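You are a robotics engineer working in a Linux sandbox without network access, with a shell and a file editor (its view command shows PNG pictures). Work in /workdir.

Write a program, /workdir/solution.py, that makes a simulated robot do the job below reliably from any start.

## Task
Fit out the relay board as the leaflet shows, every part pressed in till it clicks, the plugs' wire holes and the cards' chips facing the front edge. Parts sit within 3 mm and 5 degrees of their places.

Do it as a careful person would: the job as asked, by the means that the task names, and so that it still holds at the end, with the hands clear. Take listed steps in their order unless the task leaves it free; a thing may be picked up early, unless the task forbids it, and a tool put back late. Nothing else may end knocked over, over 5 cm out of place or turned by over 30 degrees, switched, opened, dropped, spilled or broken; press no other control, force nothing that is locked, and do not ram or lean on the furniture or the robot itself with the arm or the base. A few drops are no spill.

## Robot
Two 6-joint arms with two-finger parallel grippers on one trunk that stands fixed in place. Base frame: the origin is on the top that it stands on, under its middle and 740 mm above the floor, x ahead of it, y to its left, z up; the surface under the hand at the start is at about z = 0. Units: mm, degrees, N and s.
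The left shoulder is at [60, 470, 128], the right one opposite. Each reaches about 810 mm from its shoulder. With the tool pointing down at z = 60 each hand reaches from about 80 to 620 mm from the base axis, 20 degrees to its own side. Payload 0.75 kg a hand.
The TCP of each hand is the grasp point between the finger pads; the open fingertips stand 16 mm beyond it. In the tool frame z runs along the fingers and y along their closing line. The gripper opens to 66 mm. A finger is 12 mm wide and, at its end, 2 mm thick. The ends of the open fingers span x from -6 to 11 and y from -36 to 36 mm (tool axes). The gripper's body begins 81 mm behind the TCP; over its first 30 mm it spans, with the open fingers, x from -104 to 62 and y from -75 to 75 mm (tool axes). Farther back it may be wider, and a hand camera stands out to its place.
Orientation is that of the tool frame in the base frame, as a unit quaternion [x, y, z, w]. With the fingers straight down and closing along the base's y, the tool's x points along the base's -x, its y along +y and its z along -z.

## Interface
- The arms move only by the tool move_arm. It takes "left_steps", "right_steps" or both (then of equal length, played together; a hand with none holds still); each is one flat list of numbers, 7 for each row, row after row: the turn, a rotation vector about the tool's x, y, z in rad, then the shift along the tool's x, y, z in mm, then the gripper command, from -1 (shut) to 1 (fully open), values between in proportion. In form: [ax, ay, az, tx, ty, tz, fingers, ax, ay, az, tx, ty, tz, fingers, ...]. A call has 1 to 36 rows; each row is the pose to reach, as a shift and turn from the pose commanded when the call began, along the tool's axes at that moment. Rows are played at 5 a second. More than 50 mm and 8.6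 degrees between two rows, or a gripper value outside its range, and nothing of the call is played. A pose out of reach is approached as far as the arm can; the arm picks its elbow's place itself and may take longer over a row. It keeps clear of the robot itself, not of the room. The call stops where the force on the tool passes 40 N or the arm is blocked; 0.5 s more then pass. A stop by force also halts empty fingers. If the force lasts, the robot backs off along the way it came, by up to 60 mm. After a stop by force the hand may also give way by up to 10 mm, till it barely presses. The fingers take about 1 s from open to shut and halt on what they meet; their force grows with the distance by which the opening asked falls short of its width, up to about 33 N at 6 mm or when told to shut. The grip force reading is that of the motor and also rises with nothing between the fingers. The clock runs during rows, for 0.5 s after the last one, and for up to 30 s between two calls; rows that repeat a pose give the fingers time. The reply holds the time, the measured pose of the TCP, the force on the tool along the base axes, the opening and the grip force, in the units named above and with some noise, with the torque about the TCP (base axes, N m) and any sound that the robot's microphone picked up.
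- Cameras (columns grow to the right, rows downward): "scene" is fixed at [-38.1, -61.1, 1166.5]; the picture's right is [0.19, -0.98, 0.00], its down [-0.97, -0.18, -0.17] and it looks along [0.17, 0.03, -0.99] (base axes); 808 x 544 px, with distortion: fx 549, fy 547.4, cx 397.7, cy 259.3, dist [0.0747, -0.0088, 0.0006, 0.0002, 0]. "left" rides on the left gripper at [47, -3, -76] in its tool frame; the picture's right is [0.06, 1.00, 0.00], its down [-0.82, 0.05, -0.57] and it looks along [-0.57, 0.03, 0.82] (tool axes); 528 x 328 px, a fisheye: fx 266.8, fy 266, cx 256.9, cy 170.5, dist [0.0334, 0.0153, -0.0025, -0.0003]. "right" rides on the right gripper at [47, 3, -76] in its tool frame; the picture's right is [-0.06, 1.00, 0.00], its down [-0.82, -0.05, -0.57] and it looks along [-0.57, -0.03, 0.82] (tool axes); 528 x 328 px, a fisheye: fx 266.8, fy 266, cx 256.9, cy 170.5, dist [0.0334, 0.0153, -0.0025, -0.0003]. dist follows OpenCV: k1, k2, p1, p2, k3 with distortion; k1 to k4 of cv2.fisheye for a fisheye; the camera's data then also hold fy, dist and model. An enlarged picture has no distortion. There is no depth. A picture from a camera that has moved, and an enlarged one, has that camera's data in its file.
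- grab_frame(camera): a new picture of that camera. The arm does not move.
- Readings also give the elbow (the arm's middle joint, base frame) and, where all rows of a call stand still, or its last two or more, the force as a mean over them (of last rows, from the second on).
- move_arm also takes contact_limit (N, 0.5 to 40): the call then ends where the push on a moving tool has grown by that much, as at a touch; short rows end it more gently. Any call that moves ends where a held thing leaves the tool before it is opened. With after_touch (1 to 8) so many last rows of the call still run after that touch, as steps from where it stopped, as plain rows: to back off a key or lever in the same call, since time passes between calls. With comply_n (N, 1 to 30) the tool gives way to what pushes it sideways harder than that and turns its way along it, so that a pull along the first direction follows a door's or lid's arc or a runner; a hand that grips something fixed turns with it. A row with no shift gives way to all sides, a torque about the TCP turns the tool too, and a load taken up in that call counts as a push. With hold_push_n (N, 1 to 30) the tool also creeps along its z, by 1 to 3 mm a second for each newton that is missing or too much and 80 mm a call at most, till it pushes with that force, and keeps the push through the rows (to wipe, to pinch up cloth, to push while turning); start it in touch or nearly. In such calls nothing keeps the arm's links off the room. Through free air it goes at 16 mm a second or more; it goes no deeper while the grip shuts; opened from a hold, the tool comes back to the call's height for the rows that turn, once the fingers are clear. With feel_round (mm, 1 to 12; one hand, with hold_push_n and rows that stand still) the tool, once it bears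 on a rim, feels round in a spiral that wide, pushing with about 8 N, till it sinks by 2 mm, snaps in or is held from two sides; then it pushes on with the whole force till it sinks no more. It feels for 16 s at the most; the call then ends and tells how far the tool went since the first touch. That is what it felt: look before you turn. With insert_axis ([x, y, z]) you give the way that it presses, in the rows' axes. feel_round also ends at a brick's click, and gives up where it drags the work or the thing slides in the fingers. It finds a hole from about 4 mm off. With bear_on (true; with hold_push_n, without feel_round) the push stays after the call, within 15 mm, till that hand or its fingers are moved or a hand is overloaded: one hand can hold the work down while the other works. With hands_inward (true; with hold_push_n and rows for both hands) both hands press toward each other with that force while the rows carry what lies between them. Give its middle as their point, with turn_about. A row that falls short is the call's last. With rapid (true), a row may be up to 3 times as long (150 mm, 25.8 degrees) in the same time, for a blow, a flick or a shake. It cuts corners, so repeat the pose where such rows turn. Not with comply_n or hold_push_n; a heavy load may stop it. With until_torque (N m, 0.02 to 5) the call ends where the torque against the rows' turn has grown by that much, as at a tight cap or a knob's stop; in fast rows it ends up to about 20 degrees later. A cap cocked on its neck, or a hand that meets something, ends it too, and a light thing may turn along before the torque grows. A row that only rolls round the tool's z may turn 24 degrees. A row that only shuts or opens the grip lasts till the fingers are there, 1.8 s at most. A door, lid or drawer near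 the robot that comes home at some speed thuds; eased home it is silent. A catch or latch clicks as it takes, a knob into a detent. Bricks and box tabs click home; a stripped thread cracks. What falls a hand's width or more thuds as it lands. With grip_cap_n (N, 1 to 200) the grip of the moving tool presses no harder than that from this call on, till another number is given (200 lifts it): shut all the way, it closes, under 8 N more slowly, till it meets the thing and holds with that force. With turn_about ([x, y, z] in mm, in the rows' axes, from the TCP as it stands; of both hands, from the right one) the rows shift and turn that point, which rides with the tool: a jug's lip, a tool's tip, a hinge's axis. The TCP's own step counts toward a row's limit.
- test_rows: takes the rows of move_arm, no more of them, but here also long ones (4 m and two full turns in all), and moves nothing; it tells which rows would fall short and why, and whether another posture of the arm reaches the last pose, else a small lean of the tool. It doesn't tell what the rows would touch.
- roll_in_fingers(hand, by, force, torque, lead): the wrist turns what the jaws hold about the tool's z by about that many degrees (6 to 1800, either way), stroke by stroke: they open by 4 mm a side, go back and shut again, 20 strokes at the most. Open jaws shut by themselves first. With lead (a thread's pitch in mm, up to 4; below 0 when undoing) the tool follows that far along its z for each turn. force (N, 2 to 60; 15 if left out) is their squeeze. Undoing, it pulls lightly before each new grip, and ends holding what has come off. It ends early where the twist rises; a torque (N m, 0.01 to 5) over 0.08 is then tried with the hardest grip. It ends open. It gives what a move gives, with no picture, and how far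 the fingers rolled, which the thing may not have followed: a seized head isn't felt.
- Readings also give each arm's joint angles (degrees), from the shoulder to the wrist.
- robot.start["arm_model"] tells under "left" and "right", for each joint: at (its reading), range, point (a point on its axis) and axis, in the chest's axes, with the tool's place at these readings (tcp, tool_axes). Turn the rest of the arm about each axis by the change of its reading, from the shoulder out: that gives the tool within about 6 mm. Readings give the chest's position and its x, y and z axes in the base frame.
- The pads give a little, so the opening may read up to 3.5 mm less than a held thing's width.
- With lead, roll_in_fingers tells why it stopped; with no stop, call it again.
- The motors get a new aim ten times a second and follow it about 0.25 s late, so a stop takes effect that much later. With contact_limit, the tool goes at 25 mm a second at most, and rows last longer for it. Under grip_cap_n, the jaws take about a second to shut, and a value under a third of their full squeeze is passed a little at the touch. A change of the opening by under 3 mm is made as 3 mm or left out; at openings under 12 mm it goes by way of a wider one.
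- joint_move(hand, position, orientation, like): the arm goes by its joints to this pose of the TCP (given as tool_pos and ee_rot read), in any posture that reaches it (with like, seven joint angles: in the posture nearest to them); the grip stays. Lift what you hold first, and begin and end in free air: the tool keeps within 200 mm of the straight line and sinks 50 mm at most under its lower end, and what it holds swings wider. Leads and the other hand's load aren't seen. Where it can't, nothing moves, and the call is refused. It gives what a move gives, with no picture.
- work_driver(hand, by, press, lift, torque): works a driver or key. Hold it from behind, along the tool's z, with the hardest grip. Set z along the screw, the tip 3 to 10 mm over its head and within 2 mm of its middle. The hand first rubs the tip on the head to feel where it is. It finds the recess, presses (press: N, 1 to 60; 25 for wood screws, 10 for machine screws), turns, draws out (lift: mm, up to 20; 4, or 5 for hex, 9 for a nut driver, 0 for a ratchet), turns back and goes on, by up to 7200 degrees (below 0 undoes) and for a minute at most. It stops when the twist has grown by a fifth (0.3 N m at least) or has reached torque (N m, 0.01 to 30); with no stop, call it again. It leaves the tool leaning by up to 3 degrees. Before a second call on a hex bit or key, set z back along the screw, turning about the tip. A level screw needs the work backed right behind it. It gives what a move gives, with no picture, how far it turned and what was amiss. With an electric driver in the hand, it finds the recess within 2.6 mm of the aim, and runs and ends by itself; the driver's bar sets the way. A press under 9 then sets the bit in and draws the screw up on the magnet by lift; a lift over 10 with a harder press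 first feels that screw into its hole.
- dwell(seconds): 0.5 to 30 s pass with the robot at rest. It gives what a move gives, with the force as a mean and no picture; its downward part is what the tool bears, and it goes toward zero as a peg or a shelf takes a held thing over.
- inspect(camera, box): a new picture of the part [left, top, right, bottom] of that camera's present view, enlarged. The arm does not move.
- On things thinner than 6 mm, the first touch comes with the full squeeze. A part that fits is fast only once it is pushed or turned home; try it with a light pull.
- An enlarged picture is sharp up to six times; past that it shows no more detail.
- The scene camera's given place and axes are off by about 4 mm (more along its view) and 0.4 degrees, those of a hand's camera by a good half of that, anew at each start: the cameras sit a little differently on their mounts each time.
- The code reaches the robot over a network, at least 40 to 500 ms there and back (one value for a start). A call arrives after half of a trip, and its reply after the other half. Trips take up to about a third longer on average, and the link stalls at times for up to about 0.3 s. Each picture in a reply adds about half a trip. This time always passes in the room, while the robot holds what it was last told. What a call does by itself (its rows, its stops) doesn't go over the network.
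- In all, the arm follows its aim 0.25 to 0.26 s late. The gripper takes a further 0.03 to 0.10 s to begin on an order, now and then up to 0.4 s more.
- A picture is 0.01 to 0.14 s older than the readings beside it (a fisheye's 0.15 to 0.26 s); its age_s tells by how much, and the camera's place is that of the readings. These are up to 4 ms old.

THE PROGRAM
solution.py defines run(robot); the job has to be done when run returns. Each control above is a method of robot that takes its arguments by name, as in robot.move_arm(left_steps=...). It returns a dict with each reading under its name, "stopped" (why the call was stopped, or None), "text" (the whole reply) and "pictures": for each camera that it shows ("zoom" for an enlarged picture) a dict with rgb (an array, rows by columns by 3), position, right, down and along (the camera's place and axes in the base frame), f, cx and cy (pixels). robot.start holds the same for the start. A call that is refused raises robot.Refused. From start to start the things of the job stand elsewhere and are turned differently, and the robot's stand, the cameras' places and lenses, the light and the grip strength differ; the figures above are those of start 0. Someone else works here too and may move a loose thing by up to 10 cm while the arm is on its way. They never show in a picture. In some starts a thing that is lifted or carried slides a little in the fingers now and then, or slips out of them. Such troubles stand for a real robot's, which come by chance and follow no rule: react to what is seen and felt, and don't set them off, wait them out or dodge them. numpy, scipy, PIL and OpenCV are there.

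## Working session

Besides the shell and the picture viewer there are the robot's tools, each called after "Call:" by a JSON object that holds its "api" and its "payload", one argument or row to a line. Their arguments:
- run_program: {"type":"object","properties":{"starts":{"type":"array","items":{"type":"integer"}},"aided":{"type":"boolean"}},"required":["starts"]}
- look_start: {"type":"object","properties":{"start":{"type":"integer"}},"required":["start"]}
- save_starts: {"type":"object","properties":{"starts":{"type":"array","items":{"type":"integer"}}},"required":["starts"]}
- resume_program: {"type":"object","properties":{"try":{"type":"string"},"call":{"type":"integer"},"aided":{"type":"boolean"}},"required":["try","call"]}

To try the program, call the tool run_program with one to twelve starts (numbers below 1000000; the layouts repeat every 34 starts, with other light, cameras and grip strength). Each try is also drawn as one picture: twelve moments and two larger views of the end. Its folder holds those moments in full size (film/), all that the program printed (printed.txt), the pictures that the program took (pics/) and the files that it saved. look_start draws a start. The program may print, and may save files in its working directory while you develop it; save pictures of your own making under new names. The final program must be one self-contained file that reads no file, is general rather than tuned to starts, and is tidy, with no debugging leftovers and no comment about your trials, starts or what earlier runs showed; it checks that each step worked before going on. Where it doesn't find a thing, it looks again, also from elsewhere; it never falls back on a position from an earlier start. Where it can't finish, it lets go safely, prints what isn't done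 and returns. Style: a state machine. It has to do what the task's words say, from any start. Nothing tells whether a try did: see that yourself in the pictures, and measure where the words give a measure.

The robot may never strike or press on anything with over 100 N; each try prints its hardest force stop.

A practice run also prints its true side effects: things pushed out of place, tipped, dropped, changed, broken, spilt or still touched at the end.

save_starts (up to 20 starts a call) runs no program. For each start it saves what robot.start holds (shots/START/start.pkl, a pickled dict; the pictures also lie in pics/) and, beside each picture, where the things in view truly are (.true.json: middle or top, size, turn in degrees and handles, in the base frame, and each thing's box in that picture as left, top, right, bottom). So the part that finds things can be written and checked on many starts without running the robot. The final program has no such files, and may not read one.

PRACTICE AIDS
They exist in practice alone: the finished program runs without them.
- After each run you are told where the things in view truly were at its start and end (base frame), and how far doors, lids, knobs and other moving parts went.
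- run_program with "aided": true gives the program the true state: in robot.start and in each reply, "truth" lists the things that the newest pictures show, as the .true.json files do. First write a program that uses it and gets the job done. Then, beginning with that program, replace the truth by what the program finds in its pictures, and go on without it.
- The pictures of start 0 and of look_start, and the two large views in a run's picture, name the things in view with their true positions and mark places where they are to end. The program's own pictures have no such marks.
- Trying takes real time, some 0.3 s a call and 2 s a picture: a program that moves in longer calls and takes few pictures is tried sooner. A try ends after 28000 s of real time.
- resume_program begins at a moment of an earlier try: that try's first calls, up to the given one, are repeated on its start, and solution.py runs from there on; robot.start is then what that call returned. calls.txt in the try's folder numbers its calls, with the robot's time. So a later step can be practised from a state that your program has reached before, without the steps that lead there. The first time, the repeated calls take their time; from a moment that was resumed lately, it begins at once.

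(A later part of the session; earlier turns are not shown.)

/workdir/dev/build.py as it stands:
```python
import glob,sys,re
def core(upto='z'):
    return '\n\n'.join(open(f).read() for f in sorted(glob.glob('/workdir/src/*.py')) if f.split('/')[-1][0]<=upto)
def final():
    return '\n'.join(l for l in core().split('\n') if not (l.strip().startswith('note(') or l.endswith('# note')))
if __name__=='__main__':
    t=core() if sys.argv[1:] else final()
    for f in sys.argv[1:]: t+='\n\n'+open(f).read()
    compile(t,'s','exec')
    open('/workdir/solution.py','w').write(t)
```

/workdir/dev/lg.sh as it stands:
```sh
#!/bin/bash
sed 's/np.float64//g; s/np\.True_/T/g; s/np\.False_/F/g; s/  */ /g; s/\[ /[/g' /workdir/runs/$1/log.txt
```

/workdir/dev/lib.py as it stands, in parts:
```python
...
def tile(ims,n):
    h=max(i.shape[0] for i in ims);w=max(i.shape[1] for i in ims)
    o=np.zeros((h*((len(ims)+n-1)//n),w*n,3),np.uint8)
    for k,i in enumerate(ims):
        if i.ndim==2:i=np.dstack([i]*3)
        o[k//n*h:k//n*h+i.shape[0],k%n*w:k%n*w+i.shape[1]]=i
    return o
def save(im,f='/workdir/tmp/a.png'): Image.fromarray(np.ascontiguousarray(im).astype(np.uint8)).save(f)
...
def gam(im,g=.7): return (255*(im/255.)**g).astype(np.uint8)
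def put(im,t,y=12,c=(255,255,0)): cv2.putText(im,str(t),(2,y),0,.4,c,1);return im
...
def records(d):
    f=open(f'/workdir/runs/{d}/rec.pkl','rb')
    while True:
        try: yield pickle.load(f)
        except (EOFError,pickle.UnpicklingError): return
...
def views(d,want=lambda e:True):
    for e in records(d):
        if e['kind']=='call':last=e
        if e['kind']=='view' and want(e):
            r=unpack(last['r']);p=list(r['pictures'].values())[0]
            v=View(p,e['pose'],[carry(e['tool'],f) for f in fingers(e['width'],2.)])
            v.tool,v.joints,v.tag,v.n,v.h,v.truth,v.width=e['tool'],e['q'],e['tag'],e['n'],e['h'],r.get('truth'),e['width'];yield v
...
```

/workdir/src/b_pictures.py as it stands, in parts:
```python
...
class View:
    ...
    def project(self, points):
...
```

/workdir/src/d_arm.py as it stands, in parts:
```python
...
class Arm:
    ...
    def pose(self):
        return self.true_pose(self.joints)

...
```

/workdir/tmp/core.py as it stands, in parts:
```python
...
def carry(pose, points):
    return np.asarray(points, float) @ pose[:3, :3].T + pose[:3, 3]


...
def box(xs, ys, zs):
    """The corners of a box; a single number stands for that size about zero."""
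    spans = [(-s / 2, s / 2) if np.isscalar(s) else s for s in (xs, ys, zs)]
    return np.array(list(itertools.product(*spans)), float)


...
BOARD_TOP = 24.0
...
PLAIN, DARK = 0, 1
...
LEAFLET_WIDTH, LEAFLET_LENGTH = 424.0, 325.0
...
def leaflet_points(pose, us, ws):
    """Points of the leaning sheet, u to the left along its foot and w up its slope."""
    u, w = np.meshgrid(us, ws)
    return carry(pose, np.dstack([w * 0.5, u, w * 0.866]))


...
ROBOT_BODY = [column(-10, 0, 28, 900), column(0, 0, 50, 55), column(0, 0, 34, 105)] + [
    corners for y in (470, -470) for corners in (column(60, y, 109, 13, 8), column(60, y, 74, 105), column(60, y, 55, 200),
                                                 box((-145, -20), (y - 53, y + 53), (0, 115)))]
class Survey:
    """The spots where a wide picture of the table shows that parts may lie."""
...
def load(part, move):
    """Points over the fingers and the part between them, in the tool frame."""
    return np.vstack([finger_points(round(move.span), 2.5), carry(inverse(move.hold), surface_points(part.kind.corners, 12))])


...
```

```bash
cd /workdir; cat src/f_room.py src/g_plan.py
```

```text
# ---------------------------------------------------------------- what stands in the way

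LEAFLET_WIDTH, LEAFLET_LENGTH = 424.0, 325.0
TALLEST_PART = 46.0


def leaflet_points(pose, us, ws):
    """Points of the leaning sheet, u to the left along its foot and w up its slope."""
    u, w = np.meshgrid(us, ws)
    return carry(pose, np.dstack([w * 0.5, u, w * 0.866]))


def find_leaflet(view):
    """The pose of the leaflet's foot, found by its two rows of green pictures, and how well they match."""
    us, ws = np.arange(-440.0, 441, 5), np.arange(0.0, 235, 5)
    u, w = np.meshgrid(us[abs(us) <= 230], ws)
    model = np.zeros(u.shape, np.float32)
    for row, inks in ((68, (0.5, 0.5, 0.8, 1.0)), (196, (1.0, 0.6, 0.6, 0.7))):
        for column, ink in zip((154, 52, -50, -152), inks):
            model[(abs(u - column) < 36) & (abs(w - row) < 20)] = ink
    model = cv2.GaussianBlur(model, (0, 0), 1.0)
    best = (None, -1.0)
    for x, yaw in itertools.product(range(370, 620, 7), range(-15, 16, 3)):
        points = leaflet_points(shift(x) @ turn_z(yaw), us, ws)
        features = tint(view.resample(points))
        green = features[..., 1] - features[..., 0]
        green = (green - np.median(green)).clip(0, 0.15) * view.shows(points)
        scores = cv2.matchTemplate(green, model, cv2.TM_CCOEFF_NORMED)[0]
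        if scores.max() > best[1]:
            best = (shift(x) @ turn_z(yaw) @ shift(y=us[scores.argmax()] + 230), scores.max())
    return best


def surface_points(corners, spacing):
    """Points all over the box round these corners."""
    low, high = corners.min(0), corners.max(0)
    axes = [np.linspace(a, b, int((b - a) / spacing) + 2) for a, b in zip(low, high)]
    points = np.array(list(itertools.product(*axes)))
    return points[((points == low) | (points == high)).any(1)]


BODY_POINTS = np.vstack([surface_points(corners, 14) for corners in HAND_BODY[:3]] + [surface_points(HAND_BODY[3], 28)])


@functools.lru_cache(None)
def finger_points(opening, margin):
    return np.vstack(fingers(opening, margin, (0, 5, 10, 16, 23, 31, 40, 50, 61, 72, 84), (-1, -0.35, 0.35, 1), (0, 0.5, 1)))


class Room:
    """A map of the height of everything on the table."""
    CELL, XS, YS = 2.0, (-200, 800), (-850, 850)

    def __init__(self, heights=None):
        self.heights = np.zeros((500, 850), np.float32) if heights is None else heights.copy()
        self.widened = {}

    def cells(self, points):
        return (points[..., :2] - (self.XS[0], self.YS[0])) / self.CELL

    def add(self, corners):
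        """Stands a prism on the table, as wide and as high as these corners."""
        ring = cv2.convexHull(np.rint(self.cells(corners)[:, ::-1] * 8).astype(np.int32))
        mask = cv2.fillConvexPoly(np.zeros(self.heights.shape, np.uint8), ring, 1, shift=3) > 0
        self.heights[mask] = np.maximum(self.heights[mask], corners[:, 2].max())
        self.widened = {}

    def at(self, chart, points):
        rows, columns = np.moveaxis(np.rint(self.cells(points)).astype(int), -1, 0)
        return chart[rows.clip(0, 499), columns.clip(0, 849)]

    def over(self, points, radius=0):
        """How far the lowest of the points lies above all that stands within a radius of it."""
        if radius not in self.widened:
            size = 2 * int(radius / self.CELL) + 1
            self.widened[radius] = cv2.dilate(self.heights, cv2.getStructuringElement(cv2.MORPH_ELLIPSE, (size, size)))
        return (points[..., 2] - self.at(self.widened[radius], points)).min()

    def free(self, tool, points, side=14, below=10):
        """Whether the hand's body and these points of the hand have that much air at this pose."""
        return all(self.over(carry(tool, some), side) >= below for some in (points, BODY_POINTS))

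    def grip_gap(self, tool, span):
        """How far each finger may stand off a part this wide as the hand goes in or out, or None."""
        poses = (tool, tool @ shift(z=-20), tool @ shift(z=-45), shift(z=20) @ tool)
        for gap, margin in ((6.0, 2.5), (4.0, 1.5), (2.5, 0.5)):
            points = finger_points(round(min(span + 2 * gap, FULL_OPENING)), margin)
            if all(self.over(carry(pose, points)) > -2 for pose in poses):
                return gap if all(self.over(carry(pose, BODY_POINTS), 8) >= 5 for pose in poses) else None
        return None

    def routes(self, arm, start, goal, points):
        """Clear ways between two postures: first the straight and low ones, then ways round."""
        ends = [arm.true_pose(q) for q in (start, goal)]

        def clear(pose):
            return (self.free(pose, points) or any(near(pose, end) for end in ends)
                    or min(gap(pose, end) for end in ends) < 60 and self.free(pose, points, 6, 5))

        def leg(join, a, b):
            fine = [] if a is b else join(a, b, 20)
            if not fine:
                return fine
            coarse_first = fine[len(fine) // 2::4] + fine
            return join(a, b) if all(clear(arm.true_pose(q)) for q in coarse_first) else None

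        levels = []
        for height in (0, 110, 140, 190, 250, 310):
            a, b = arm.raised(start, height), arm.raised(goal, height)
            if a is None or b is None or levels and a is levels[-1][1] and b is levels[-1][2]:
                continue
            up, down = leg(arm.line, start, a), leg(arm.line, b, goal)
            if up is not None and down is not None:
                levels.append((up, a, b, down))
                for join in (arm.line, arm.swing):
                    across = leg(join, a, b)
                    if across is not None:
                        yield up + across + down or [goal]
        rng = np.random.default_rng(0)
        for attempt in range(150 * bool(levels)):
            up, a, b, down = levels[attempt % len(levels)]
            via = a + (b - a) * rng.uniform(0.2, 0.8) + rng.normal(0, (12, 15, 15, 15, 15, 25)) * (0.5 + attempt / 100)
            via = via.clip(JOINT_RANGE[:, 0] + 5, JOINT_RANGE[:, 1] - 5)
            if arm.true_pose(via)[2, 2] < -0.5 and self.free(arm.true_pose(via), points):
                out = leg(arm.swing, a, via)
                back = out and leg(arm.swing, via, b)
                if back:
                    yield up + out + back + down


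def near(pose, end):
    """Whether a pose is that of a route's end, or no more than a rise from it."""
    return gap(pose, end) < 12 and pose[2, 3] > end[2, 3] - 1 and np.abs(pose - end)[:3, :3].max() < 0.06


def column(x, y, radius, height, sides=16):
    return np.array([(x + radius * math.cos(a), y + radius * math.sin(a), z)
                     for a in (np.arange(sides) + 0.5) * 2 * math.pi / sides for z in (0, height)])


ROBOT_BODY = [column(-10, 0, 28, 900), column(0, 0, 50, 55), column(0, 0, 34, 105)] + [
    corners for y in (470, -470) for corners in (column(60, y, 109, 13, 8), column(60, y, 74, 105), column(60, y, 55, 200),
                                                 box((-145, -20), (y - 53, y + 53), (0, 115)))]


class Survey:
    """The spots where a wide picture of the table shows that parts may lie."""
    CELL = 1.5

    def __init__(self, view, hidden):
        for corners in hidden:
            view.paint(view.blind, corners, 1)
        self.eye = view.pose[:3, 3]
        (x, y), radius = self.eye[:2].clip((0, -660), (640, 660)), 1.4 * self.eye[2]
        grid = level_grid((max(x - radius, -40), min(x + radius, 680)), (max(y - radius, -700), min(y + radius, 700)),
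                          11.0, self.CELL)
        shown = view.shows(grid) & (np.hypot(grid[..., 0] - x, grid[..., 1] - y) < radius)
        rgb = view.resample(grid) * shown[..., None]
        shade_of = shades(rgb)
        self.spots = []
        for shade in set(SHADE.values()):
            if shade == PLAIN:
                mask = lettering(rgb, 2.0, 0.25) & (cv2.erode(shown.astype(np.uint8), np.ones((7, 7))) > 0)
                mask &= cv2.blur((shade_of > PLAIN).astype(np.float32), (15, 15)) < 0.15
            else:
                mask = (shade_of == shade) & shown
            for cells in patches(mask, 3):
                area, length = len(cells) * self.CELL ** 2, np.ptp(cells, axis=0).max() * self.CELL
                if (300 if shade == DARK else 70) < area < 4000 and length < 95:
                    self.spots.append((shade, grid[tuple(cells.T)].mean(0, float), self.eye))
# ---------------------------------------------------------------- planning

STAND_OFF, LIFT = 76.0, 62.0
STEEPEST = math.cos(math.radians(58))
SMALL_TILTS, LARGE_TILTS = (0, -8, 8, -16, 16, -24, 24), (-55, -51, -42, -33, 31, 36, 39)


@dataclass
class Move:
    """Which arm takes a part, by which hold (the tool's pose in the part's frame), and where it puts it.

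    With a twist the hand meets the part askew by that angle, and the pads turn it as they shut."""
    arm: Arm
    hold: np.ndarray
    span: float
    cost: float
    target: np.ndarray = None
    inserts: bool = False
    twist: float = 0.0
    misses: int = 0

    def take(self, part):
        """The tool's pose as it grips the part."""
        return part.turned(self.twist).pose @ self.hold

    @property
    def breadth(self):
        """How much room the part needs between the open fingers."""
        twist = math.radians(self.twist)
        return self.span / math.cos(twist) + 20 * abs(math.tan(twist))


def holds(part, tilts):
    """The holds on a resting part: closing along each of its level axes, tilted about that axis."""
    kind, body = part.kind, carry(part.pose, part.kind.body)
    lying_card = kind.lean != 90 and not part.upright
    centre = carry(part.pose, UP * 18) if lying_card else (body.min(0) + body.max(0)) / 2
    if not lying_card:
        centre[:2] = carry(part.pose, (kind.body.min(0) + kind.body.max(0)) / 2)[:2]
    top = centre[2] + 1 if lying_card else body[:, 2].max()
    for axis, span in enumerate(np.ptp(kind.body, axis=0)):
        if abs(part.pose[2, axis]) > 0.15 or kind.grips[axis] is None:
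            continue
        if axis == 2:
            centre[:2], span = part.middle[:2], kind.size[2]
        for turn, tilt in itertools.product((-90, 90), tilts):
            slant = math.radians(tilt)
            tip = max(top - kind.bite, 0.3 if lying_card else 2.0) + 5.6 * abs(math.sin(slant))
            middle = (top + tip) / 2
            tool = facing((*centre[:2], middle), heading(part.pose[:, axis]) + turn, tilt, (tip - middle) / math.cos(slant))
            yield inverse(part.pose) @ tool @ shift(*-FINGERTIP), span, abs(tilt) / 12 + kind.grips[axis]


def suits(hold, rest):
    """Whether a part in this hold can be put on a bare table in this rest."""
    tool = rest @ hold
    return tool[2, 2] < -STEEPEST and abs(tool[2, 1]) < 0.12 and carry(tool, BODY_POINTS)[:, 2].min() > 8


class Planner:
    """Finds the next move that brings a part nearer to its socket."""

    def __init__(self, arms, room, part, seat, rng):
        self.arms, self.room, self.part, self.rng = arms, room, part, rng
        kind = part.kind
        self.fits = []
        for hold, span, cost in holds(Part(kind, kind.rests[0]), SMALL_TILTS):
            cost += 8 * (kind.shade == DARK and abs(hold[0, 1]) > 0.5)
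            for arm, target in itertools.product(arms, [seat] + [seat @ turn_z(180)] * (not kind.keyed)):
                effort = self.effort(arm, target @ hold, span)
                if effort is not None:
                    self.fits.append(Move(arm, hold, span, cost + 2 * effort, target, True))
        self.fits.sort(key=lambda move: move.cost)

    def effort(self, arm, tool, span):
        """How awkward it is to grip or let go at this pose, or None where it cannot be done."""
        q = arm.solve(tool, 5)
        if q is None or any(np.abs(q - barred).max() < 4 for barred in arm.barred):
            return None
        finger_gap = self.room.grip_gap(tool, span)
        if finger_gap is None:
            return None
        for away, opening in ((shift(z=LIFT) @ tool, round(span)), (tool @ shift(z=-STAND_OFF), FULL_OPENING)):
            if (arm.solve(away, 4) is None or self.room.over(carry(away, finger_points(opening, 2.5))) < 3
                    or self.room.over(carry(away, BODY_POINTS), 8) < 5):
                return None
        cramped = np.maximum(20 - np.minimum(q - JOINT_RANGE[:, 0], JOINT_RANGE[:, 1] - q), 0).sum() / 15
        close = np.clip(18 - self.room.over(carry(tool, BODY_POINTS), 16), 0, 20) / 4
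        return cramped + close + max(50 - q[2], 0) / 10 + (6 - finger_gap) * 1.5

    def insertion(self, part):
        """The best move from this pose straight into the socket, or None."""
        best = None
        for move in self.fits if part.upright else ():
            if best is not None and move.cost >= best.cost:
                break
            effort = self.effort(move.arm, part.pose @ move.hold, move.span)
            if effort is not None and (best is None or move.cost + effort < best.cost):
                best = replace(move, cost=move.cost + effort)
        return best

    def pickups(self, part, tilts, twists=(0,)):
        for twist, arm in itertools.product(twists, self.arms):
            for hold, span, cost in holds(part, tilts):
                move = Move(arm, hold, span, cost + abs(twist) / 5, twist=twist)
                effort = self.effort(arm, move.take(part), move.breadth) if move.breadth < FULL_OPENING - 6 else None
                if effort is not None:
                    yield replace(move, cost=move.cost + effort)

    def righting(self, part):
        """A hold by which a lying part could be stood up from this pose, or None."""
        steep = [move for move in self.pickups(part, LARGE_TILTS) if suits(move.hold, part.kind.rests[0])]
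        return min(steep, key=lambda move: move.cost, default=None)

    def spots(self, arm, onward):
        """Free places that the arm can reach, and one of the onward arms too; the handiest first."""
        grid = level_grid((60, 440), (-480, 481), 0, 20).reshape(-1, 3).astype(float)
        space = self.room.CELL * cv2.distanceTransform((self.room.heights == 0).astype(np.uint8), cv2.DIST_L2, 3)
        space = self.room.at(space, grid)
        reaches = [np.min([np.linalg.norm((grid - a.shoulder[:3, 3])[:, :2], axis=1) for a in arms], 0)
                   for arms in ([arm], onward)]
        cost = (np.maximum(75 - space, 0) / 20 + np.linalg.norm(grid - self.part.middle, axis=1) / 250
                + sum(np.maximum(abs(reach - 350) - 110, 0) / 50 for reach in reaches) + self.rng.random(len(grid)))
        usable = (space > np.linalg.norm(self.part.kind.size[:2]) / 2 + 8) & (np.max(reaches, 0) < 690)
        return grid[usable][np.argsort(cost[usable])][:70]

    def staging(self, pickups, rests, onward, then):
        """The best of the pickups that sets the part down in one of these rests where then finds a next move."""
        found = []
        for arm in self.arms:
            ways = [(move, rest) for move in pickups for rest in rests if move.arm is arm and suits(move.hold, rest)]
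            ways = sorted(ways, key=lambda way: way[0].cost)[:10]
            for rank, spot in enumerate(self.spots(arm, onward) if ways else ()):
                if len(found) >= 12:
                    break
                for yaw, (move, rest) in itertools.product(np.arange(0, 360, 30) + 30 * self.rng.random(), ways):
                    target = shift(*spot) @ turn_z(yaw) @ rest
                    effort = self.effort(arm, target @ move.hold, move.span)
                    following = None if effort is None else then(Part(self.part.kind, target))
                    if following is not None:
                        found.append(replace(move, cost=move.cost + effort + following.cost + rank / 20, target=target))
        return min(found, key=lambda move: move.cost, default=None)

    def plain_pickup(self, part):
        return min(self.pickups(part, (0,)), key=lambda move: move.cost, default=None)

    def carry_on(self, pickups=None):
        """The best move that puts the part down again, by one of these ways of picking it up or by any."""
        for twists in ((0,), (-12, 12, -24, 24, -35, 35)):
            pickups = pickups or list(self.pickups(self.part, SMALL_TILTS + LARGE_TILTS, twists))
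        rests = self.part.kind.rests
        inserters = [arm for arm in self.arms if any(move.arm is arm for move in self.fits)] or self.arms
        return (self.staging(pickups, rests[:1], inserters, self.insertion)
                or (None if self.part.upright else self.staging(pickups, rests[:1], self.arms, self.plain_pickup)
                    or self.staging(pickups, rests[1:], self.arms, self.righting))
                or self.staging(pickups, rests, self.arms, self.plain_pickup))

    def next_move(self):
        return self.insertion(self.part) or self.carry_on()
```

```bash
cd /workdir; ls runs/015_start1 runs/015_start1/pics | head -30; cat shots/1/pics/*scene*.true.json | head -c 3000; echo; cat dev/lib.py; cat dev/rec.py
```

```text
runs/015_start1:
calls.txt
film
film.png
log.txt
pics
printed.txt
rec.pkl
solution.py

runs/015_start1/pics:
000_left.json
000_left.png
000_right.json
000_right.png
000_scene.json
000_scene.png
008_scene.json
008_scene.png
009_zoom.json
009_zoom.png
013_left.json
013_left.png
014_left.json
014_left.png
015_zoom.json
015_zoom.png
018_zoom.json
018_zoom.png
022_zoom.json
{"time_s": 0.0, "things": [{"name": "blue relay", "centre": [197.0, 205.0, 11.0], "size": [28.0, 21.0, 34.0], "yaw": -93.0, "tilt": 90, "foot_top_z": [0.0, 21.0], "box": [300, 298, 317, 320]}, {"name": "orange relay", "centre": [342.0, 290.0, 17.0], "size": [28.0, 21.0, 34.0], "yaw": -105.0, "tilt": 0, "foot_top_z": [0.0, 34.0], "box": [243, 244, 260, 260]}, {"name": "orange relay", "centre": [268.0, 278.0, 11.0], "size": [28.0, 21.0, 34.0], "yaw": -111.0, "tilt": 90, "foot_top_z": [0.0, 21.0], "box": [255, 275, 274, 296]}, {"name": "blue relay", "centre": [260.0, 483.0, 11.0], "size": [28.0, 21.0, 34.0], "yaw": 99.0, "tilt": 90, "foot_top_z": [0.0, 21.0], "box":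 [150, 303, 172, 327]}, {"name": "pink fuse", "centre": [14.0, 280.0, 7.0], "size": [16.0, 13.0, 27.0], "yaw": -36.0, "tilt": 90, "foot_top_z": [0.0, 13.0], "box": [282, 403, 299, 417]}, {"name": "green fuse", "centre": [500.0, 359.0, 7.0], "size": [16.0, 13.0, 27.0], "yaw": 70.0, "tilt": 90, "foot_top_z": [0.0, 13.0], "box": [199, 187, 211, 202]}, {"name": "red fuse", "centre": [137.0, 364.0, 7.0], "size": [16.0, 13.0, 27.0], "yaw": 131.0, "tilt": 90, "foot_top_z": [0.0, 13.0], "box": [226, 352, 242, 367]}, {"name": "yellow fuse", "centre": [412.0, 290.0, 7.0], "size": [16.0, 13.0, 27.0], "yaw": 166.0, "tilt": 90, "foot_top_z": [0.0, 13.0], "box": [239, 218, 254, 228]}, {"name": "three-way terminal plug", "centre": [132.0, -172.0, 9.0], "size": [23.0, 18.0, 25.0], "yaw": -122.0, "tilt": 90, "foot_top_z": [0.0, 18.0], "box": [495, 285, 510, 301]}, {"name": "five-way terminal plug", "centre": [139.0, -322.0, 9.0], "size": [38.0, 18.0, 25.0], "yaw": -85.0, "tilt": 90, "foot_top_z": [0.0, 18.0], "box": [562, 262, 587, 281]}, {"name": "two-way terminal plug", "centre": [202.0, -205.0, 13.0], "size": [15.0, 18.0, 25.0], "yaw": -88.0, "tilt": 0, "foot_top_z": [0.0, 25.0], "box": [503, 249, 514, 262]}, {"name": "four-way terminal plug", "centre": [229.0, -329.0, 13.0], "size": [30.0, 18.0, 25.0], "yaw": -136.0, "tilt": 0, "foot_top_z": [0.0, 25.0], "box": [554, 221, 572, 238]}, {"name": "green control card", "centre": [329.0, -272.0, 23.0], "size": [48.0, 12.0, 46.0], "yaw": -106.0, "tilt": 0, "foot_top_z": [0.0, 46.0], "box": [508, 186, 534, 199]}, {"name": "blue network card", "centre": [302.0, -356.0, 5.0], "size": [48.0, 12.0, 46.0], "yaw": 132.0, "tilt": 97, "foot_top_z": [-4.0, 13.0], "box": [547, 184, 577, 209]}, {"name": "silver converter", "centre": [394.0, -282.0, 10.0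], "size": [51.0, 25.0, 19.0], "yaw": -10.0, "tilt": 0, "foot_top_z": [0.0, 19.0], "box": [507, 153, 523, 180]}, {"name": "heat sink", "centre": [308.0, 368.0, 12.0], "size": [30.0, 24.0, 34.0], "yaw": 109.0, "tilt": 90, "foot_top_z": [0.0, 24.0], "box": [204, 265, 227, 290]}]}
import sys,pickle,json,time,os,glob
sys.path.insert(0,'/workdir/dev')
import build
note=lambda *a:None
dump=lambda **k:None
only=lambda todo,tries:todo
_t=build.core();open('/workdir/tmp/core.py','w').write(_t)
exec(compile(_t,'/workdir/tmp/core.py','exec'))
from PIL import Image
np.set_printoptions(suppress=True,linewidth=220,precision=2)
def tile(ims,n):
    h=max(i.shape[0] for i in ims);w=max(i.shape[1] for i in ims)
    o=np.zeros((h*((len(ims)+n-1)//n),w*n,3),np.uint8)
    for k,i in enumerate(ims):
        if i.ndim==2:i=np.dstack([i]*3)
        o[k//n*h:k//n*h+i.shape[0],k%n*w:k%n*w+i.shape[1]]=i
    return o
def save(im,f='/workdir/tmp/a.png'): Image.fromarray(np.ascontiguousarray(im).astype(np.uint8)).save(f)
def small(im,w): return cv2.resize(im,(w,int(w*im.shape[0]/im.shape[1])),interpolation=cv2.INTER_AREA)
def gam(im,g=.7): return (255*(im/255.)**g).astype(np.uint8)
def put(im,t,y=12,c=(255,255,0)): cv2.putText(im,str(t),(2,y),0,.4,c,1);return im
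def wire(im,view,solids,pose,c=(255,0,255)):
    for s in solids:
        u=view.project(carry(pose,s.corners));cv2.polylines(im,[cv2.convexHull((u*8).astype(np.int32))],True,c,1,cv2.LINE_AA,3)
    return im
class Fake:
    def __init__(s,start): s.start=start
def start_of(s): return pickle.load(open(f'/workdir/shots/{s}/start.pkl','rb'))
def records(d):
    f=open(f'/workdir/runs/{d}/rec.pkl','rb')
    while True:
        try: yield pickle.load(f)
        except (EOFError,pickle.UnpicklingError): return
def unpack(r):
    r=dict(r)
    if r.get('pictures'): r['pictures']={k:dict(p,rgb=cv2.imdecode(p['rgb'],1)) for k,p in r['pictures'].items()}
    return r
def views(d,want=lambda e:True):
    for e in records(d):
        if e['kind']=='call':last=e
        if e['kind']=='view' and want(e):
            r=unpack(last['r']);p=list(r['pictures'].values())[0]
            v=View(p,e['pose'],[carry(e['tool'],f) for f in fingers(e['width'],2.)])
            v.tool,v.joints,v.tag,v.n,v.h,v.truth,v.width=e['tool'],e['q'],e['tag'],e['n'],e['h'],r.get('truth'),e['width'];yield v
def plot(series,title='',size=(330,240),xl=None,yl=None,line=False):
    W,H=size;im=np.full((H,W,3),255,np.uint8);X=np.concatenate([s[0] for s in series]);Y=np.concatenate([s[1] for s in series])
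    xl=xl or (X.min()-1e-6,X.max()+1e-6);yl=yl or (Y.min()-1e-6,Y.max()+1e-6)
    f=lambda x,y:(int(30+(x-xl[0])/(xl[1]-xl[0])*(W-35)),int(H-15-(y-yl[0])/(yl[1]-yl[0])*(H-30)))
    for lim,ax in((xl,0),(yl,1)):
        st=10**math.floor(math.log10((lim[1]-lim[0])/2));st*=1 if (lim[1]-lim[0])/st<8 else 2 if (lim[1]-lim[0])/st<14 else 5
        for t in np.arange(math.ceil(lim[0]/st),lim[1]/st)*st:
            a,b=(f(t,yl[0]),f(t,yl[1])) if ax==0 else (f(xl[0],t),f(xl[1],t));cv2.line(im,a,b,(120,)*3 if abs(t)<1e-9 else (220,)*3)
            cv2.putText(im,f'{t:.4g}',(a[0]-8,H-3) if ax==0 else (0,a[1]+3),0,.33,(0,0,0))
    for (x,y),c in zip(series,[(200,0,0),(0,0,220),(0,150,0),(200,120,0),(150,0,150),(0,150,150)]*5):
        P=[f(a,b) for a,b in zip(x,y)]
        if line:cv2.polylines(im,[np.array(P,np.int32)],False,c)
        for p in P:cv2.circle(im,p,1 if line else 2,c,-1)
    cv2.putText(im,title,(35,11),0,.42,(0,0,0));return im
# ---- development recorder
import pickle, time, os, traceback
_out=open('rec.pkl','wb');_log=open('log.txt','w');_state=dict(n=0,clock=0,tag='')
def dump(**k): pickle.dump(k,_out);_out.flush()
def note(*a):
    with np.printoptions(precision=2,suppress=True,linewidth=250): print(f"[{_state['n']} {_state['clock']:.0f}]",*a,file=_log,flush=True)
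def _pack(r):
    r=dict(r)
    if r.get('pictures'): r['pictures']={k:dict(p,rgb=cv2.imencode('.png',p['rgb'],[cv2.IMWRITE_PNG_COMPRESSION,1])[1]) for k,p in r['pictures'].items()}
    return r
class Rec:
    def __init__(s,robot): s._r=robot;s.start=robot.start;s.Refused=robot.Refused;dump(kind='start',r=_pack(robot.start))
    def __getattr__(s,name):
        def call(**k):
            _state['n']+=1
            try: r=getattr(s._r,name)(**k)
            except s.Refused as e: note('REFUSED',name,e);dump(kind='refused',name=name,k=k,text=str(e));raise
            _state['clock']=r.get('clock',_state['clock']);_state['truth']=r.get('truth',_state.get('truth'))
            dump(kind='call',name=name,k=k,r=_pack(r),n=_state['n'])
            odd=[l for l in r.get('text','').split('\n') if l and not l.startswith(('clock','left_','right_','chest','left joints','right joints'))]
            odd=[l for l in odd if not l.startswith('stops so far')]
            if name in('move_arm','joint_move') and odd: note('TEXT',' | '.join(odd)[:500])
            return r
        return call
_look=Arm.look
def look(s,*a,**k):
    v=_look(s,*a,**k);v.n=_state['n']
    dump(kind='view',h=s.name,pose=v.pose,tool=v.tool,q=v.joints,width=s.width,errors=s.errors,n=v.n,tag=_state['tag']);return v
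Arm.look=look
_play=Arm.play
def play(s,path,*a,**k):
    try: return _play(s,path,*a,**k)
    finally: dump(kind='play',h=s.name,path=np.array(path),cmd=s.joints_for(s.command),q=s.joints,drag=s.drag,lags=s.lags.copy(),pose=s.pose,n=_state['n'],tag=_state['tag'],F=s.reply[s.name+'_contact_force'],M=s.reply[s.name+'_moment'])
Arm.play=play
_start=int(os.getcwd().split('start')[-1]) if 'start' in os.getcwd() else 0
SUBSETS={}
def only(todo,tries): return [s for s in todo if s.name in SUBSETS[_start].split() and tries[s.name]<5] if _start in SUBSETS else todo
```

```bash
cd /workdir; dev/lg.sh 015_start1 | grep -E "STATE|read|found|missing" | head -80
```

```text
[0 0] STATE locate
[7 7] STATE calibrate
[74 103] STATE take_stock
[109 143] read [127.98 -170.14 11. ] 1.00 [('three-way plug', 797, (0.96), (0.98)), ('three-way plug', 717, (0.43), (0.97))]
[109 143] found three-way plug [127.71 -169.42 8.85] [-0.86 0.52 0. ] 58.84370371778644
[113 146] read [328.92 -266.16 11. ] 0.87 [('control card', 628, (0.86), (0.72)), ('control card', 503, (0.86), (0.66))]
[117 152] read [325.96 -268.51 23. ] 1.00 [('control card', 1215, (0.94), (0.92)), ('control card', 1215, (0.94), (0.92))]
[117 152] found control card [325.9 -268.1 23. ] [0. 0. 1.] 74.3642336967423
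[121 156] read [198.16 -203.74 11. ] 1.00 [('two-way plug', 460, (0.96), (0.95)), ('two-way plug', 390, (0.96), (0.84))]
[121 156] found two-way plug [197.88 -201.94 12.5 ] [0. 0. 1.] 92.87638431438792
[125 159] read [229.18 -326.89 11. ] 1.00 [('four-way plug', 702, (0.94), (0.96)), ('four-way plug', 596, (0.94), (0.87))]
[125 159] found four-way plug [226.19 -325.93 12.5 ] [0. 0. 1.] 44.72266256625159
[129 162] read [324.24 -356.89 11. ] 1.00 [('network card', 2407, (0.87), (0.97)), ('network card', 2152, (0.87), (0.95))]
[129 162] found network card [298.62 -352.58 4.66] [0.74 0.67 -0.11] -47.77677689713164
[133 168] read [137. -321.47 11. ] 1.00 [('five-way plug', 1169, (0.8), (0.98)), ('five-way plug', 1090, (0.47), (0.98))]
[133 168] found five-way plug [135.53 -319.63 8.85] [-0.99 -0.11 0. ] 96.36582023662633
[139 178] read [185.91 213.66 11. ] 0.90 [('blue relay', 1286, (0.98), (0.99)), ('blue relay', 1264, (0.87), (0.97))]
[143 184] read [190.35 208.15 10.75] 1.00 [('blue relay', 1285, (0.96), (0.97)), ('blue relay', 1285, (0.96), (0.97))]
[143 184] found blue relay [189.68 208.47 10.75] [-1. 0.04 0. ] -92.12215029712014
[146 190] read [253.46 274.45 11. ] 1.00 [('orange relay', 1260, (0.96), (1.0)), ('orange relay', 1230, (0.94), (0.95))]
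[146 190] found orange relay [260.43 281.43 10.75] [-0.94 0.34 0. ] -110.02932599529191
[152 196] read [391.52 -278.81 11. ] 1.00 [('converter', 1563, (0.93), 1.0)]
[152 196] found converter [390.67 -277.54 9.5 ] [0. 0. 1.] 171.05770659056208
[190 236] read [253.16 486.25 11. ] 0.84 [('blue relay', 1263, (0.7), (0.98)), ('blue relay', 1244, (0.69), (0.99))]
[194 240] read [253.58 486.95 10.75] 0.88 [('blue relay', 1420, (0.71), (0.99)), ('blue relay', 1420, (0.71), (0.99))]
[199 249] read [253.3 487.55 10.75] 0.68 [('blue relay', 1341, (0.82), (0.99)), ('blue relay', 1341, (0.82), (0.99))]
[203 253] read [253.3 487.55 10.75] 0.88 [('blue relay', 1424, (0.79), (0.99)), ('blue relay', 1424, (0.79), (0.99))]
[208 262] read [253.3 487.55 10.75] 0.76 [('blue relay', 1350, (0.83), (0.99)), ('blue relay', 1350, (0.83), (0.99))]
[213 274] read [253.3 487.55 10.75] 0.82 [('blue relay', 1203, (0.74), (0.98)), ('blue relay', 1202, (0.73), (0.98))]
[218 286] read [253.3 487.55 10.75] 0.63 [('blue relay', 1216, (0.78), (0.98)), ('blue relay', 1216, (0.78), (0.98))]
[218 286] found blue relay [253.3 487.55 10.75] [0.99 0.17 0. ] 99.90645473319621
[222 294] read [336.53 296.07 11. ] 1.00 [('orange relay', 1124, (0.96), (1.0)), ('orange relay', 1124, (0.96), (1.0))]
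[222 294] found orange relay [335.5 292.75 17.05] [0. 0. 1.] 76.12714907266371
[225 297] read [404.45 292.14 11. ] 0.55 [('yellow fuse', 617, (0.89), (1.0)), ('yellow fuse', 614, (0.83), (1.0))]
[229 302] read [405.58 292.61 6.55] 0.99 [('yellow fuse', 572, (0.89), (0.99)), ('yellow fuse', 570, (0.89), (0.99))]
[234 311] read [405.15 294.1 6.55] 1.00 [('yellow fuse', 510, (0.79), (0.98)), ('yellow fuse', 510, (0.79), (0.98))]
[234 311] found yellow fuse [405.35 292.74 6.55] [0.22 0.98 0. ] 167.42223562153146
[238 316] read [6.67 280.63 11. ] 0.71 [('pink fuse', 481, (0.97), (0.92)), ('pink fuse', 470, (0.85), (0.89))]
[242 322] read [7.05 281.31 6.55] 1.00 [('pink fuse', 520, (0.77), (0.97)), ('pink fuse', 518, (0.76), (0.96))]
[242 322] found pink fuse [6.53 282.29 6.55] [-0.58 -0.82 0. ] -35.35146043167006
[245 327] read [493.24 363.54 11. ] 0.61 [('green fuse', 537, (0.81), (0.99)), ('green fuse', 531, (0.94), (0.99))]
[248 329] read [494.21 363.23 6.55] 0.73 [('green fuse', 563, (0.76), (0.98)), ('green fuse', 562, (0.74), (0.97))]
[252 333] read [494.15 363.25 6.55] 0.78 [('green fuse', 646, (0.94), (0.99)), ('green fuse', 642, (0.89), (0.99))]
[256 337] read [494.23 363.93 6.55] 0.64 [('green fuse', 555, (1.0), (1.0)), ('green fuse', 555, (1.0), (1.0))]
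[259 341] read [494.23 363.93 6.55] 0.91 [('green fuse', 600, (0.84), (0.99)), ('green fuse', 600, (0.82), (0.99))]
[262 344] read [495.39 363.97 6.55] 0.77 [('green fuse', 628, (1.0), (0.98)), ('green fuse', 627, (0.99), (0.98))]
[262 344] found green fuse [495.39 363.97 6.55] [0.94 -0.34 0. ] 69.89199878770648
[266 348] read [125.8 365.66 11. ] 0.81 [('red fuse', 549, (0.94), (0.98)), ('red fuse', 531, (0.91), (0.98))]
[277 359] read [129.25 366.4 6.55] 1.00 [('red fuse', 541, (0.96), (0.96)), ('red fuse', 541, (0.96), (0.96))]
[277 359] found red fuse [128.97 366.82 6.55] [0.75 0.66 0. ] 131.56644360605947
[280 365] read [299.97 370.91 11. ] 1.00 [('heat sink', 1051, (0.82), (0.77)), ('heat sink', 979, (0.82), (0.77))]
[280 365] found heat sink [301.06 371.78 12. ] [0.94 0.34 0. ] 109.98029974709169
[280 365] missing ['heat sink']
[280 365] STATE take_stock
[351 440] missing ['heat sink']
[351 440] STATE choose
[353 440] STATE approach
[357 448] STATE grasp
[363 458] STATE set_down
[372 472] STATE choose
[376 478] STATE approach
[380 482] STATE grasp
[386 492] STATE insert
[391 499] STATE enter
[394 520] STATE withdraw
[396 522] STATE insert
[400 527] STATE enter
[402 530] STATE press
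[402 530] STATE release
[406 535] STATE poke
[415 550] STATE confirm
[415 550] STATE choose
[419 555] STATE approach
[423 560] STATE grasp
[429 570] STATE set_down
[438 587] STATE choose
[440 587] STATE approach
[444 591] STATE grasp
[450 601] STATE insert
[454 608] STATE enter
```

```bash
cd /workdir/dev; cat > q1.py <<'E'
from lib import *
im=cv2.imread('/workdir/runs/015_start1/pics/008_scene.png')[...,::-1]
save(cv2.resize(gam(im[100:480,60:460]),None,fx=3,fy=3,interpolation=cv2.INTER_CUBIC))
# heat sink counts
for s in range(34):
    f=glob.glob(f'/workdir/shots/{s}/pics/*scene*.true.json')[0]
    T=json.load(open(f))['things']
    print(s,len(T),[(t['name'],t['centre'][:2]) for t in T if 'heat' in t['name']])
E
python q1.py
```

```text
0 16 [('heat sink', [435.0, 399.0])]
1 16 [('heat sink', [308.0, 368.0])]
2 16 [('heat sink', [441.0, -2.0])]
3 16 [('heat sink', [78.0, 335.0])]
4 16 [('heat sink', [438.0, 213.0])]
5 16 [('heat sink', [161.0, 258.0])]
6 16 [('heat sink', [381.0, 413.0])]
7 16 [('heat sink', [170.0, 229.0])]
8 16 [('heat sink', [357.0, 500.0])]
9 16 [('heat sink', [432.0, 164.0])]
10 16 [('heat sink', [232.0, 259.0])]
11 16 [('heat sink', [80.0, 196.0])]
12 16 [('heat sink', [131.0, 263.0])]
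13 16 [('heat sink', [187.0, 283.0])]
14 16 [('heat sink', [284.0, 433.0])]
15 16 [('heat sink', [356.0, 232.0])]
16 16 [('heat sink', [148.0, -33.0])]
17 16 [('heat sink', [159.0, 119.0])]
18 16 [('heat sink', [221.0, 588.0])]
19 16 [('heat sink', [158.0, 75.0])]
20 16 [('heat sink', [179.0, 274.0])]
21 16 [('heat sink', [439.0, -18.0])]
22 16 [('heat sink', [163.0, 104.0])]
23 16 [('heat sink', [463.0, 361.0])]
24 16 [('heat sink', [119.0, -115.0])]
25 16 [('heat sink', [401.0, 423.0])]
26 16 [('heat sink', [82.0, 28.0])]
27 16 [('heat sink', [87.0, -79.0])]
28 16 [('heat sink', [432.0, 364.0])]
29 16 [('heat sink', [132.0, -5.0])]
30 16 [('heat sink', [96.0, 211.0])]
31 16 [('heat sink', [16.0, 236.0])]
32 16 [('heat sink', [262.0, 272.0])]
33 16 [('heat sink', [214.0, 259.0])]
```

View /workdir/tmp/a.png

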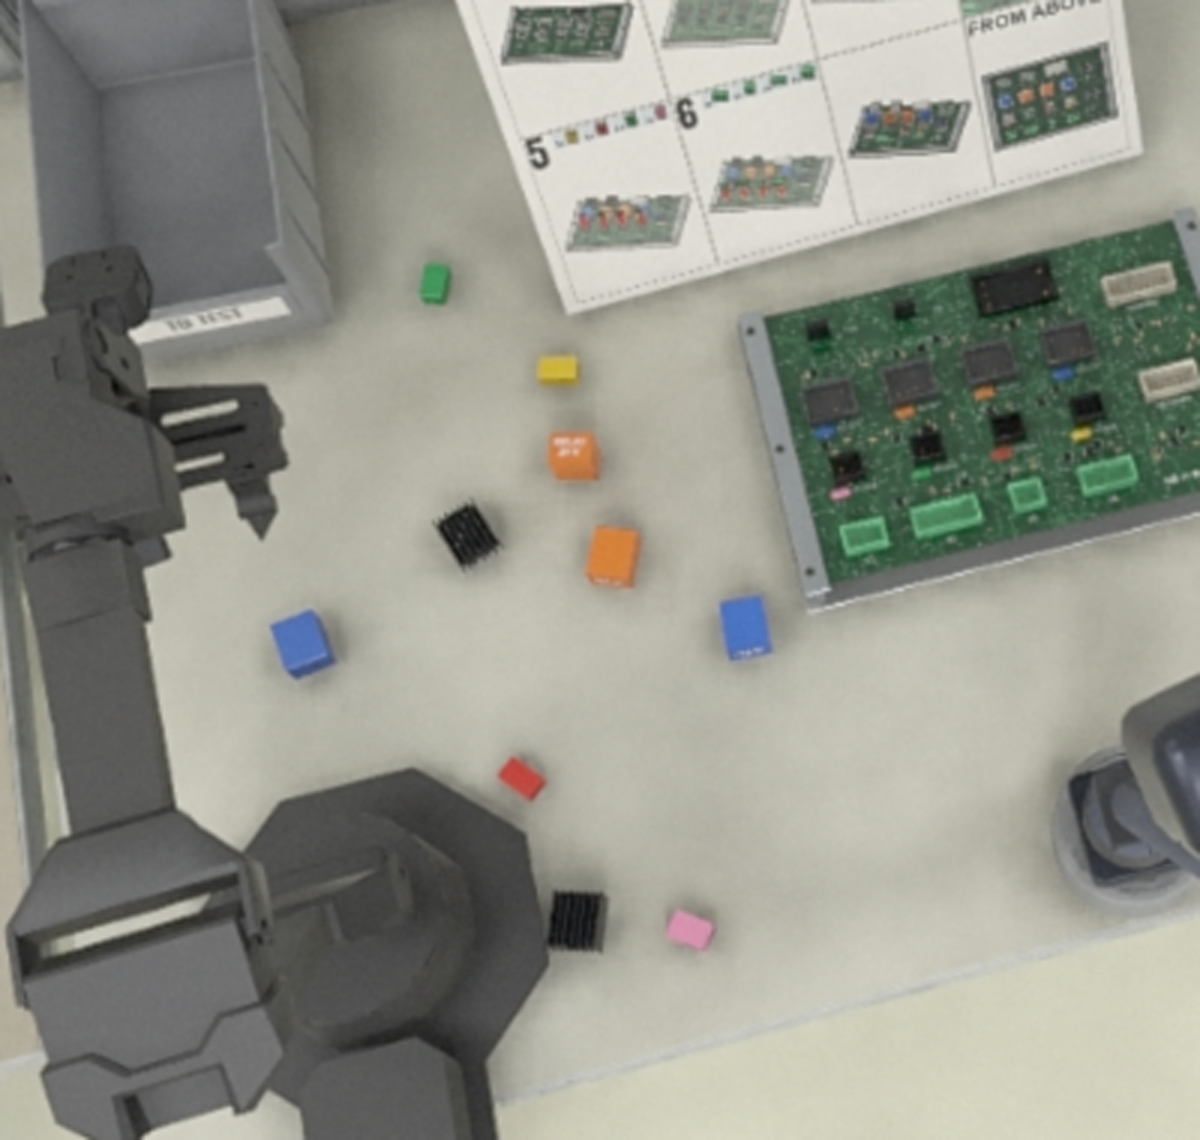

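```bash
cd /workdir/dev; cat ../src/b_pictures.py; cat > q2.py <<'E'
from lib import *
ims=[]
P=np.array([35,352,11.])
B=[e for e in records('015_start1') if e['kind']=='board'][0]
for v in views('015_start1'):
    if v.rgb.shape[1]==528 and 74<v.n<352:
        u=v.project(P)
        if 0<u[0]<528 and 0<u[1]<328 and np.linalg.norm((v.pose[:3,3]-P)[:2])<350:
            im=gam(v.rgb.copy())
            hidden = [carry(B['board'], box(220, 334, (-BOARD_TOP, 12))),leaflet_points(B['leaflet'], (-218, 218), (-4, LEAFLET_LENGTH)).reshape(-1, 3)]+ROBOT_BODY[1:]
            s=Survey(v,hidden)
            im[v.blind>0]=im[v.blind>0]*[1,.7,.7]
            for sh,pl,eye in s.spots:
                cv2.circle(im,tuple(v.project(pl).astype(int).tolist()),4,(255,0,255) if sh==DARK else (0,255,255),1)
            ims.append(put(im,v.n))
save(tile(ims[:9],3))
E
python q2.py
```

```text
# ---------------------------------------------------------------- pictures

def tint(rgb):
    """Colour features in which shading counts for little: three of hue, one of brightness."""
    logs = np.log(np.asarray(rgb, np.float32) + 12)
    level = logs.mean(-1, keepdims=True)
    return np.concatenate([logs - level, 0.35 * level], -1)


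def given_pose(picture):
    u, _, v = np.linalg.svd(np.array([picture["right"], picture["down"], picture["along"]], float).T)
    return pose_of(picture["position"], u @ v)


@dataclass
class Solid:
    """A convex body of one colour."""
    corners: np.ndarray
    colour: tuple


@dataclass
class Edges:
    """Points of a model, the pixels where they were found and the directions that count."""
    points: np.ndarray
    pixels: np.ndarray
    normals: np.ndarray
    sought: int

    def misses(self, view, pose):
        return ((view.project(carry(pose, self.points)) - self.pixels) * self.normals).sum(1)


class View:
    """A picture and the pose of its camera."""

    def __init__(self, picture, pose, blinds=()):
        self.rgb = np.ascontiguousarray(picture["rgb"], np.uint8)
        self.pose = pose
        self.focal = np.array([picture["f"], picture.get("fy", picture["f"])], float)
        self.centre = np.array([picture["cx"], picture["cy"]], float)
        self.bend = picture.get("dist")
        self.fisheye = picture.get("model") == "fisheye"
        self.blind = np.zeros(self.rgb.shape[:2], np.uint8)
        for corners in blinds:
            self.paint(self.blind, corners, 1)

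    def project(self, points):
        local = (points - self.pose[:3, 3]) @ self.pose[:3, :3]
        flat = local[..., :2] / np.maximum(local[..., 2:], 1.0)
        if self.bend is not None:
            radius = np.linalg.norm(flat, axis=-1, keepdims=True) + 1e-9
            r = np.arctan(radius) if self.fisheye else radius
            scale = 1 + self.bend[0] * r ** 2 + self.bend[1] * r ** 4
            if self.fisheye:
                scale += self.bend[2] * r ** 6 + self.bend[3] * r ** 8
            flat = flat * r / radius * np.maximum(scale, 0.9)
        return flat * self.focal + self.centre

    def scale(self, point):
        """How many pixels a millimetre takes at this point."""
        return self.focal[0] / carry(inverse(self.pose), point)[2]

    def on_level(self, pixels, z):
        """Where the rays of an undistorted picture meet the height z."""
        flat = (np.asarray(pixels, float) - self.centre) / self.focal
        rays = np.concatenate([flat, np.ones_like(flat[..., :1])], -1) @ self.pose[:3, :3].T
        return self.pose[:3, 3] + rays * (z - self.pose[2, 3]) / np.minimum(rays[..., 2:], -0.05)

    def paint(self, canvas, corners, value):
        outline = cv2.convexHull(np.clip(self.project(corners) * 8, -3e4, 3e4).astype(np.int32))
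        cv2.fillConvexPoly(canvas, outline, value, shift=3)

    def shows(self, points, border=4):
        """Which of the points lie in the picture and clear of the hand."""
        u, v = np.moveaxis(np.rint(self.project(points)).astype(int), -1, 0)
        height, width = self.blind.shape
        inside = (u >= border) & (u < width - border) & (v >= border) & (v < height - border)
        return inside & (self.blind[v.clip(0, height - 1), u.clip(0, width - 1)] == 0)

    def resample(self, points):
        pixels = self.project(points).astype(np.float32)
        return cv2.remap(self.rgb, pixels, None, cv2.INTER_LINEAR, borderMode=cv2.BORDER_REPLICATE)

    def owners(self, solids, pose):
        """For each pixel the index of the solid in front, or -1."""
        canvas = np.full(self.blind.shape, -1, np.int16)
        eye = carry(inverse(pose), self.pose[:3, 3])
        away = [np.linalg.norm(eye - eye.clip(s.corners.min(0), s.corners.max(0))) for s in solids]
        for index in np.argsort(away)[::-1]:
            self.paint(canvas, carry(pose, solids[index].corners), int(index))
        return canvas

    def outline(self, solids, pose, spacing):
        """Points along the visible outlines of solids, with outward normals and colours."""
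        points, normals, indices = [], [], []
        for index, solid in enumerate(solids):
            pixels = self.project(carry(pose, solid.corners))
            ring = cv2.convexHull(pixels.astype(np.float32), returnPoints=False).ravel()
            for a, b in zip(ring, np.roll(ring, -1)):
                along = pixels[b] - pixels[a]
                count = min(int(np.linalg.norm(along) / spacing), 60)
                if count:
                    share = (np.arange(count)[:, None] + 1) / (count + 1)
                    points += list(solid.corners[a] + share * (solid.corners[b] - solid.corners[a]))
                    normals += [np.array([along[1], -along[0]]) / np.linalg.norm(along)] * count
                    indices += [index] * count
        points, normals, indices = np.reshape(points, (-1, 3)), np.reshape(normals, (-1, 2)), np.array(indices, int)
        seen = self.shows(carry(pose, points), 6)
        points, normals, indices = points[seen], normals[seen], indices[seen]
        pixels, owners = self.project(carry(pose, points)), self.owners(solids, pose)
        inner, outer = (owners[tuple(np.rint(pixels + k * normals).astype(int).T[::-1])] for k in (-2, 3))
        colours = np.array([solid.colour for solid in solids] + [(-1, -1, -1)])
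        clear = (inner == indices) & (colours[outer] != colours[indices]).any(1)
        return points[clear], normals[clear], colours[indices[clear]]

    def across(self, pixels, normals, offsets):
        """The colours along short lines through pixels."""
        lines = pixels[:, None] + offsets[:, None] * normals[:, None]
        sideways = (normals[:, ::-1] * [1, -1])[:, None]
        return np.mean([cv2.remap(self.rgb, (lines + k * sideways).astype(np.float32), None, cv2.INTER_LINEAR,
                                  borderMode=cv2.BORDER_REPLICATE) for k in (-2, -1, 0, 1, 2)], 0)

    def seek(self, points, normals, pose, reach, colours=None):
        """Looks up to reach pixels across a model's lines for where its colour ends, or for any change."""
        if not len(points):
            return Edges(points, normals, normals, 0)
        pixels = self.project(carry(pose, points))
        offsets = np.arange(-reach - 3, reach + 4)
        profile = self.across(pixels, normals, offsets)
        if colours is None:
            level = np.log(profile.mean(2) + 12)
            rise = np.minimum(np.abs(level[:, 4:] - level[:, :-4])[:, 1:-1], 1.0) ** 0.5 / 5
        else:
            unlike = np.linalg.norm(tint(profile) - tint(colours)[:, None], axis=2)
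            rise = (unlike[:, 4:] - unlike[:, :-4])[:, 1:-1] / (1 + (unlike[:, 1:-5] / 0.45) ** 2)
        best = (rise * (1 - 0.3 * (offsets[3:-3] / reach) ** 2)).argmax(1)
        rows = np.arange(len(best))
        near = best[:, None] + np.arange(6)
        change = (np.diff(profile, axis=1)[rows[:, None], near] ** 2).sum(2) + 1e-6
        found = (change * (offsets[near] + 0.5)).sum(1) / change.sum(1)
        good = rise[rows, best] > 0.04
        return Edges(points[good], (pixels + found[:, None] * normals)[good], normals[good], len(points))

    def find_edges(self, solids, pose, reach, only=None):
        points, normals, colours = self.outline(solids, pose, 6)
        wanted = slice(None) if only is None else (colours[:, None] == np.array(only)).all(2).any(1)
        return self.seek(points[wanted], normals[wanted], pose, reach, colours[wanted])

    def along(self, creases, pose):
        """Points a millimetre apart on the creases in sight, their normals, and which crease each is on."""
        eye = carry(inverse(pose), self.pose[:3, 3])
        points, ahead, indices = [np.zeros((0, 3))], [np.zeros((0, 3))], []
        for index, (a, b, normal) in enumerate(creases):
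            if (eye - a) @ normal > 0.2 * np.linalg.norm(eye - a):
                count = max(int(np.linalg.norm(b - a)) - 1, 1)
                points.append(a + (np.arange(count)[:, None] + 1) / (count + 1) * (b - a))
                ahead.append(points[-1] + (b - a) / 100)
                indices += [index] * count
        points, ahead = np.vstack(points), np.vstack(ahead)
        course = self.project(carry(pose, ahead)) - self.project(carry(pose, points))
        normals = course[:, ::-1] * [1, -1] / np.linalg.norm(course, axis=1, keepdims=True)
        seen = self.shows(carry(pose, points), 6)
        return points[seen], normals[seen], np.array(indices, int)[seen]


def fit_edges(view, find, move, spread, reaches):
    """Moves a model till its edges lie on the picture's; gives the pose and the share of them that fit."""
    x = np.zeros(len(spread))
    for reach in reaches:
        edges = find(move(x), reach)
        x = robust_fit(lambda x: edges.misses(view, move(x)), spread, 0.2 * reach, x, 3)
    return move(x), (np.abs(edges.misses(view, move(x))) < 1.5).sum() / max(edges.sought, 1)


def level_grid(xs, ys, z, cell):
    """Points of a level plane, x along the rows and y along the columns."""
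    x, y = np.meshgrid(np.arange(*xs, cell), np.arange(*ys, cell), indexing="ij")
    return np.dstack([x, y, np.full(x.shape, z)]).astype(np.float32)Traceback (most recent call last):
  File "/workdir/dev/q2.py", line 16, in <module>
    save(tile(ims[:9],3))
         ~~~~^^^^^^^^^^^
  File "/workdir/dev/lib.py", line 12, in tile
    h=max(i.shape[0] for i in ims);w=max(i.shape[1] for i in ims)
ValueError: max() iterable argument is empty
```

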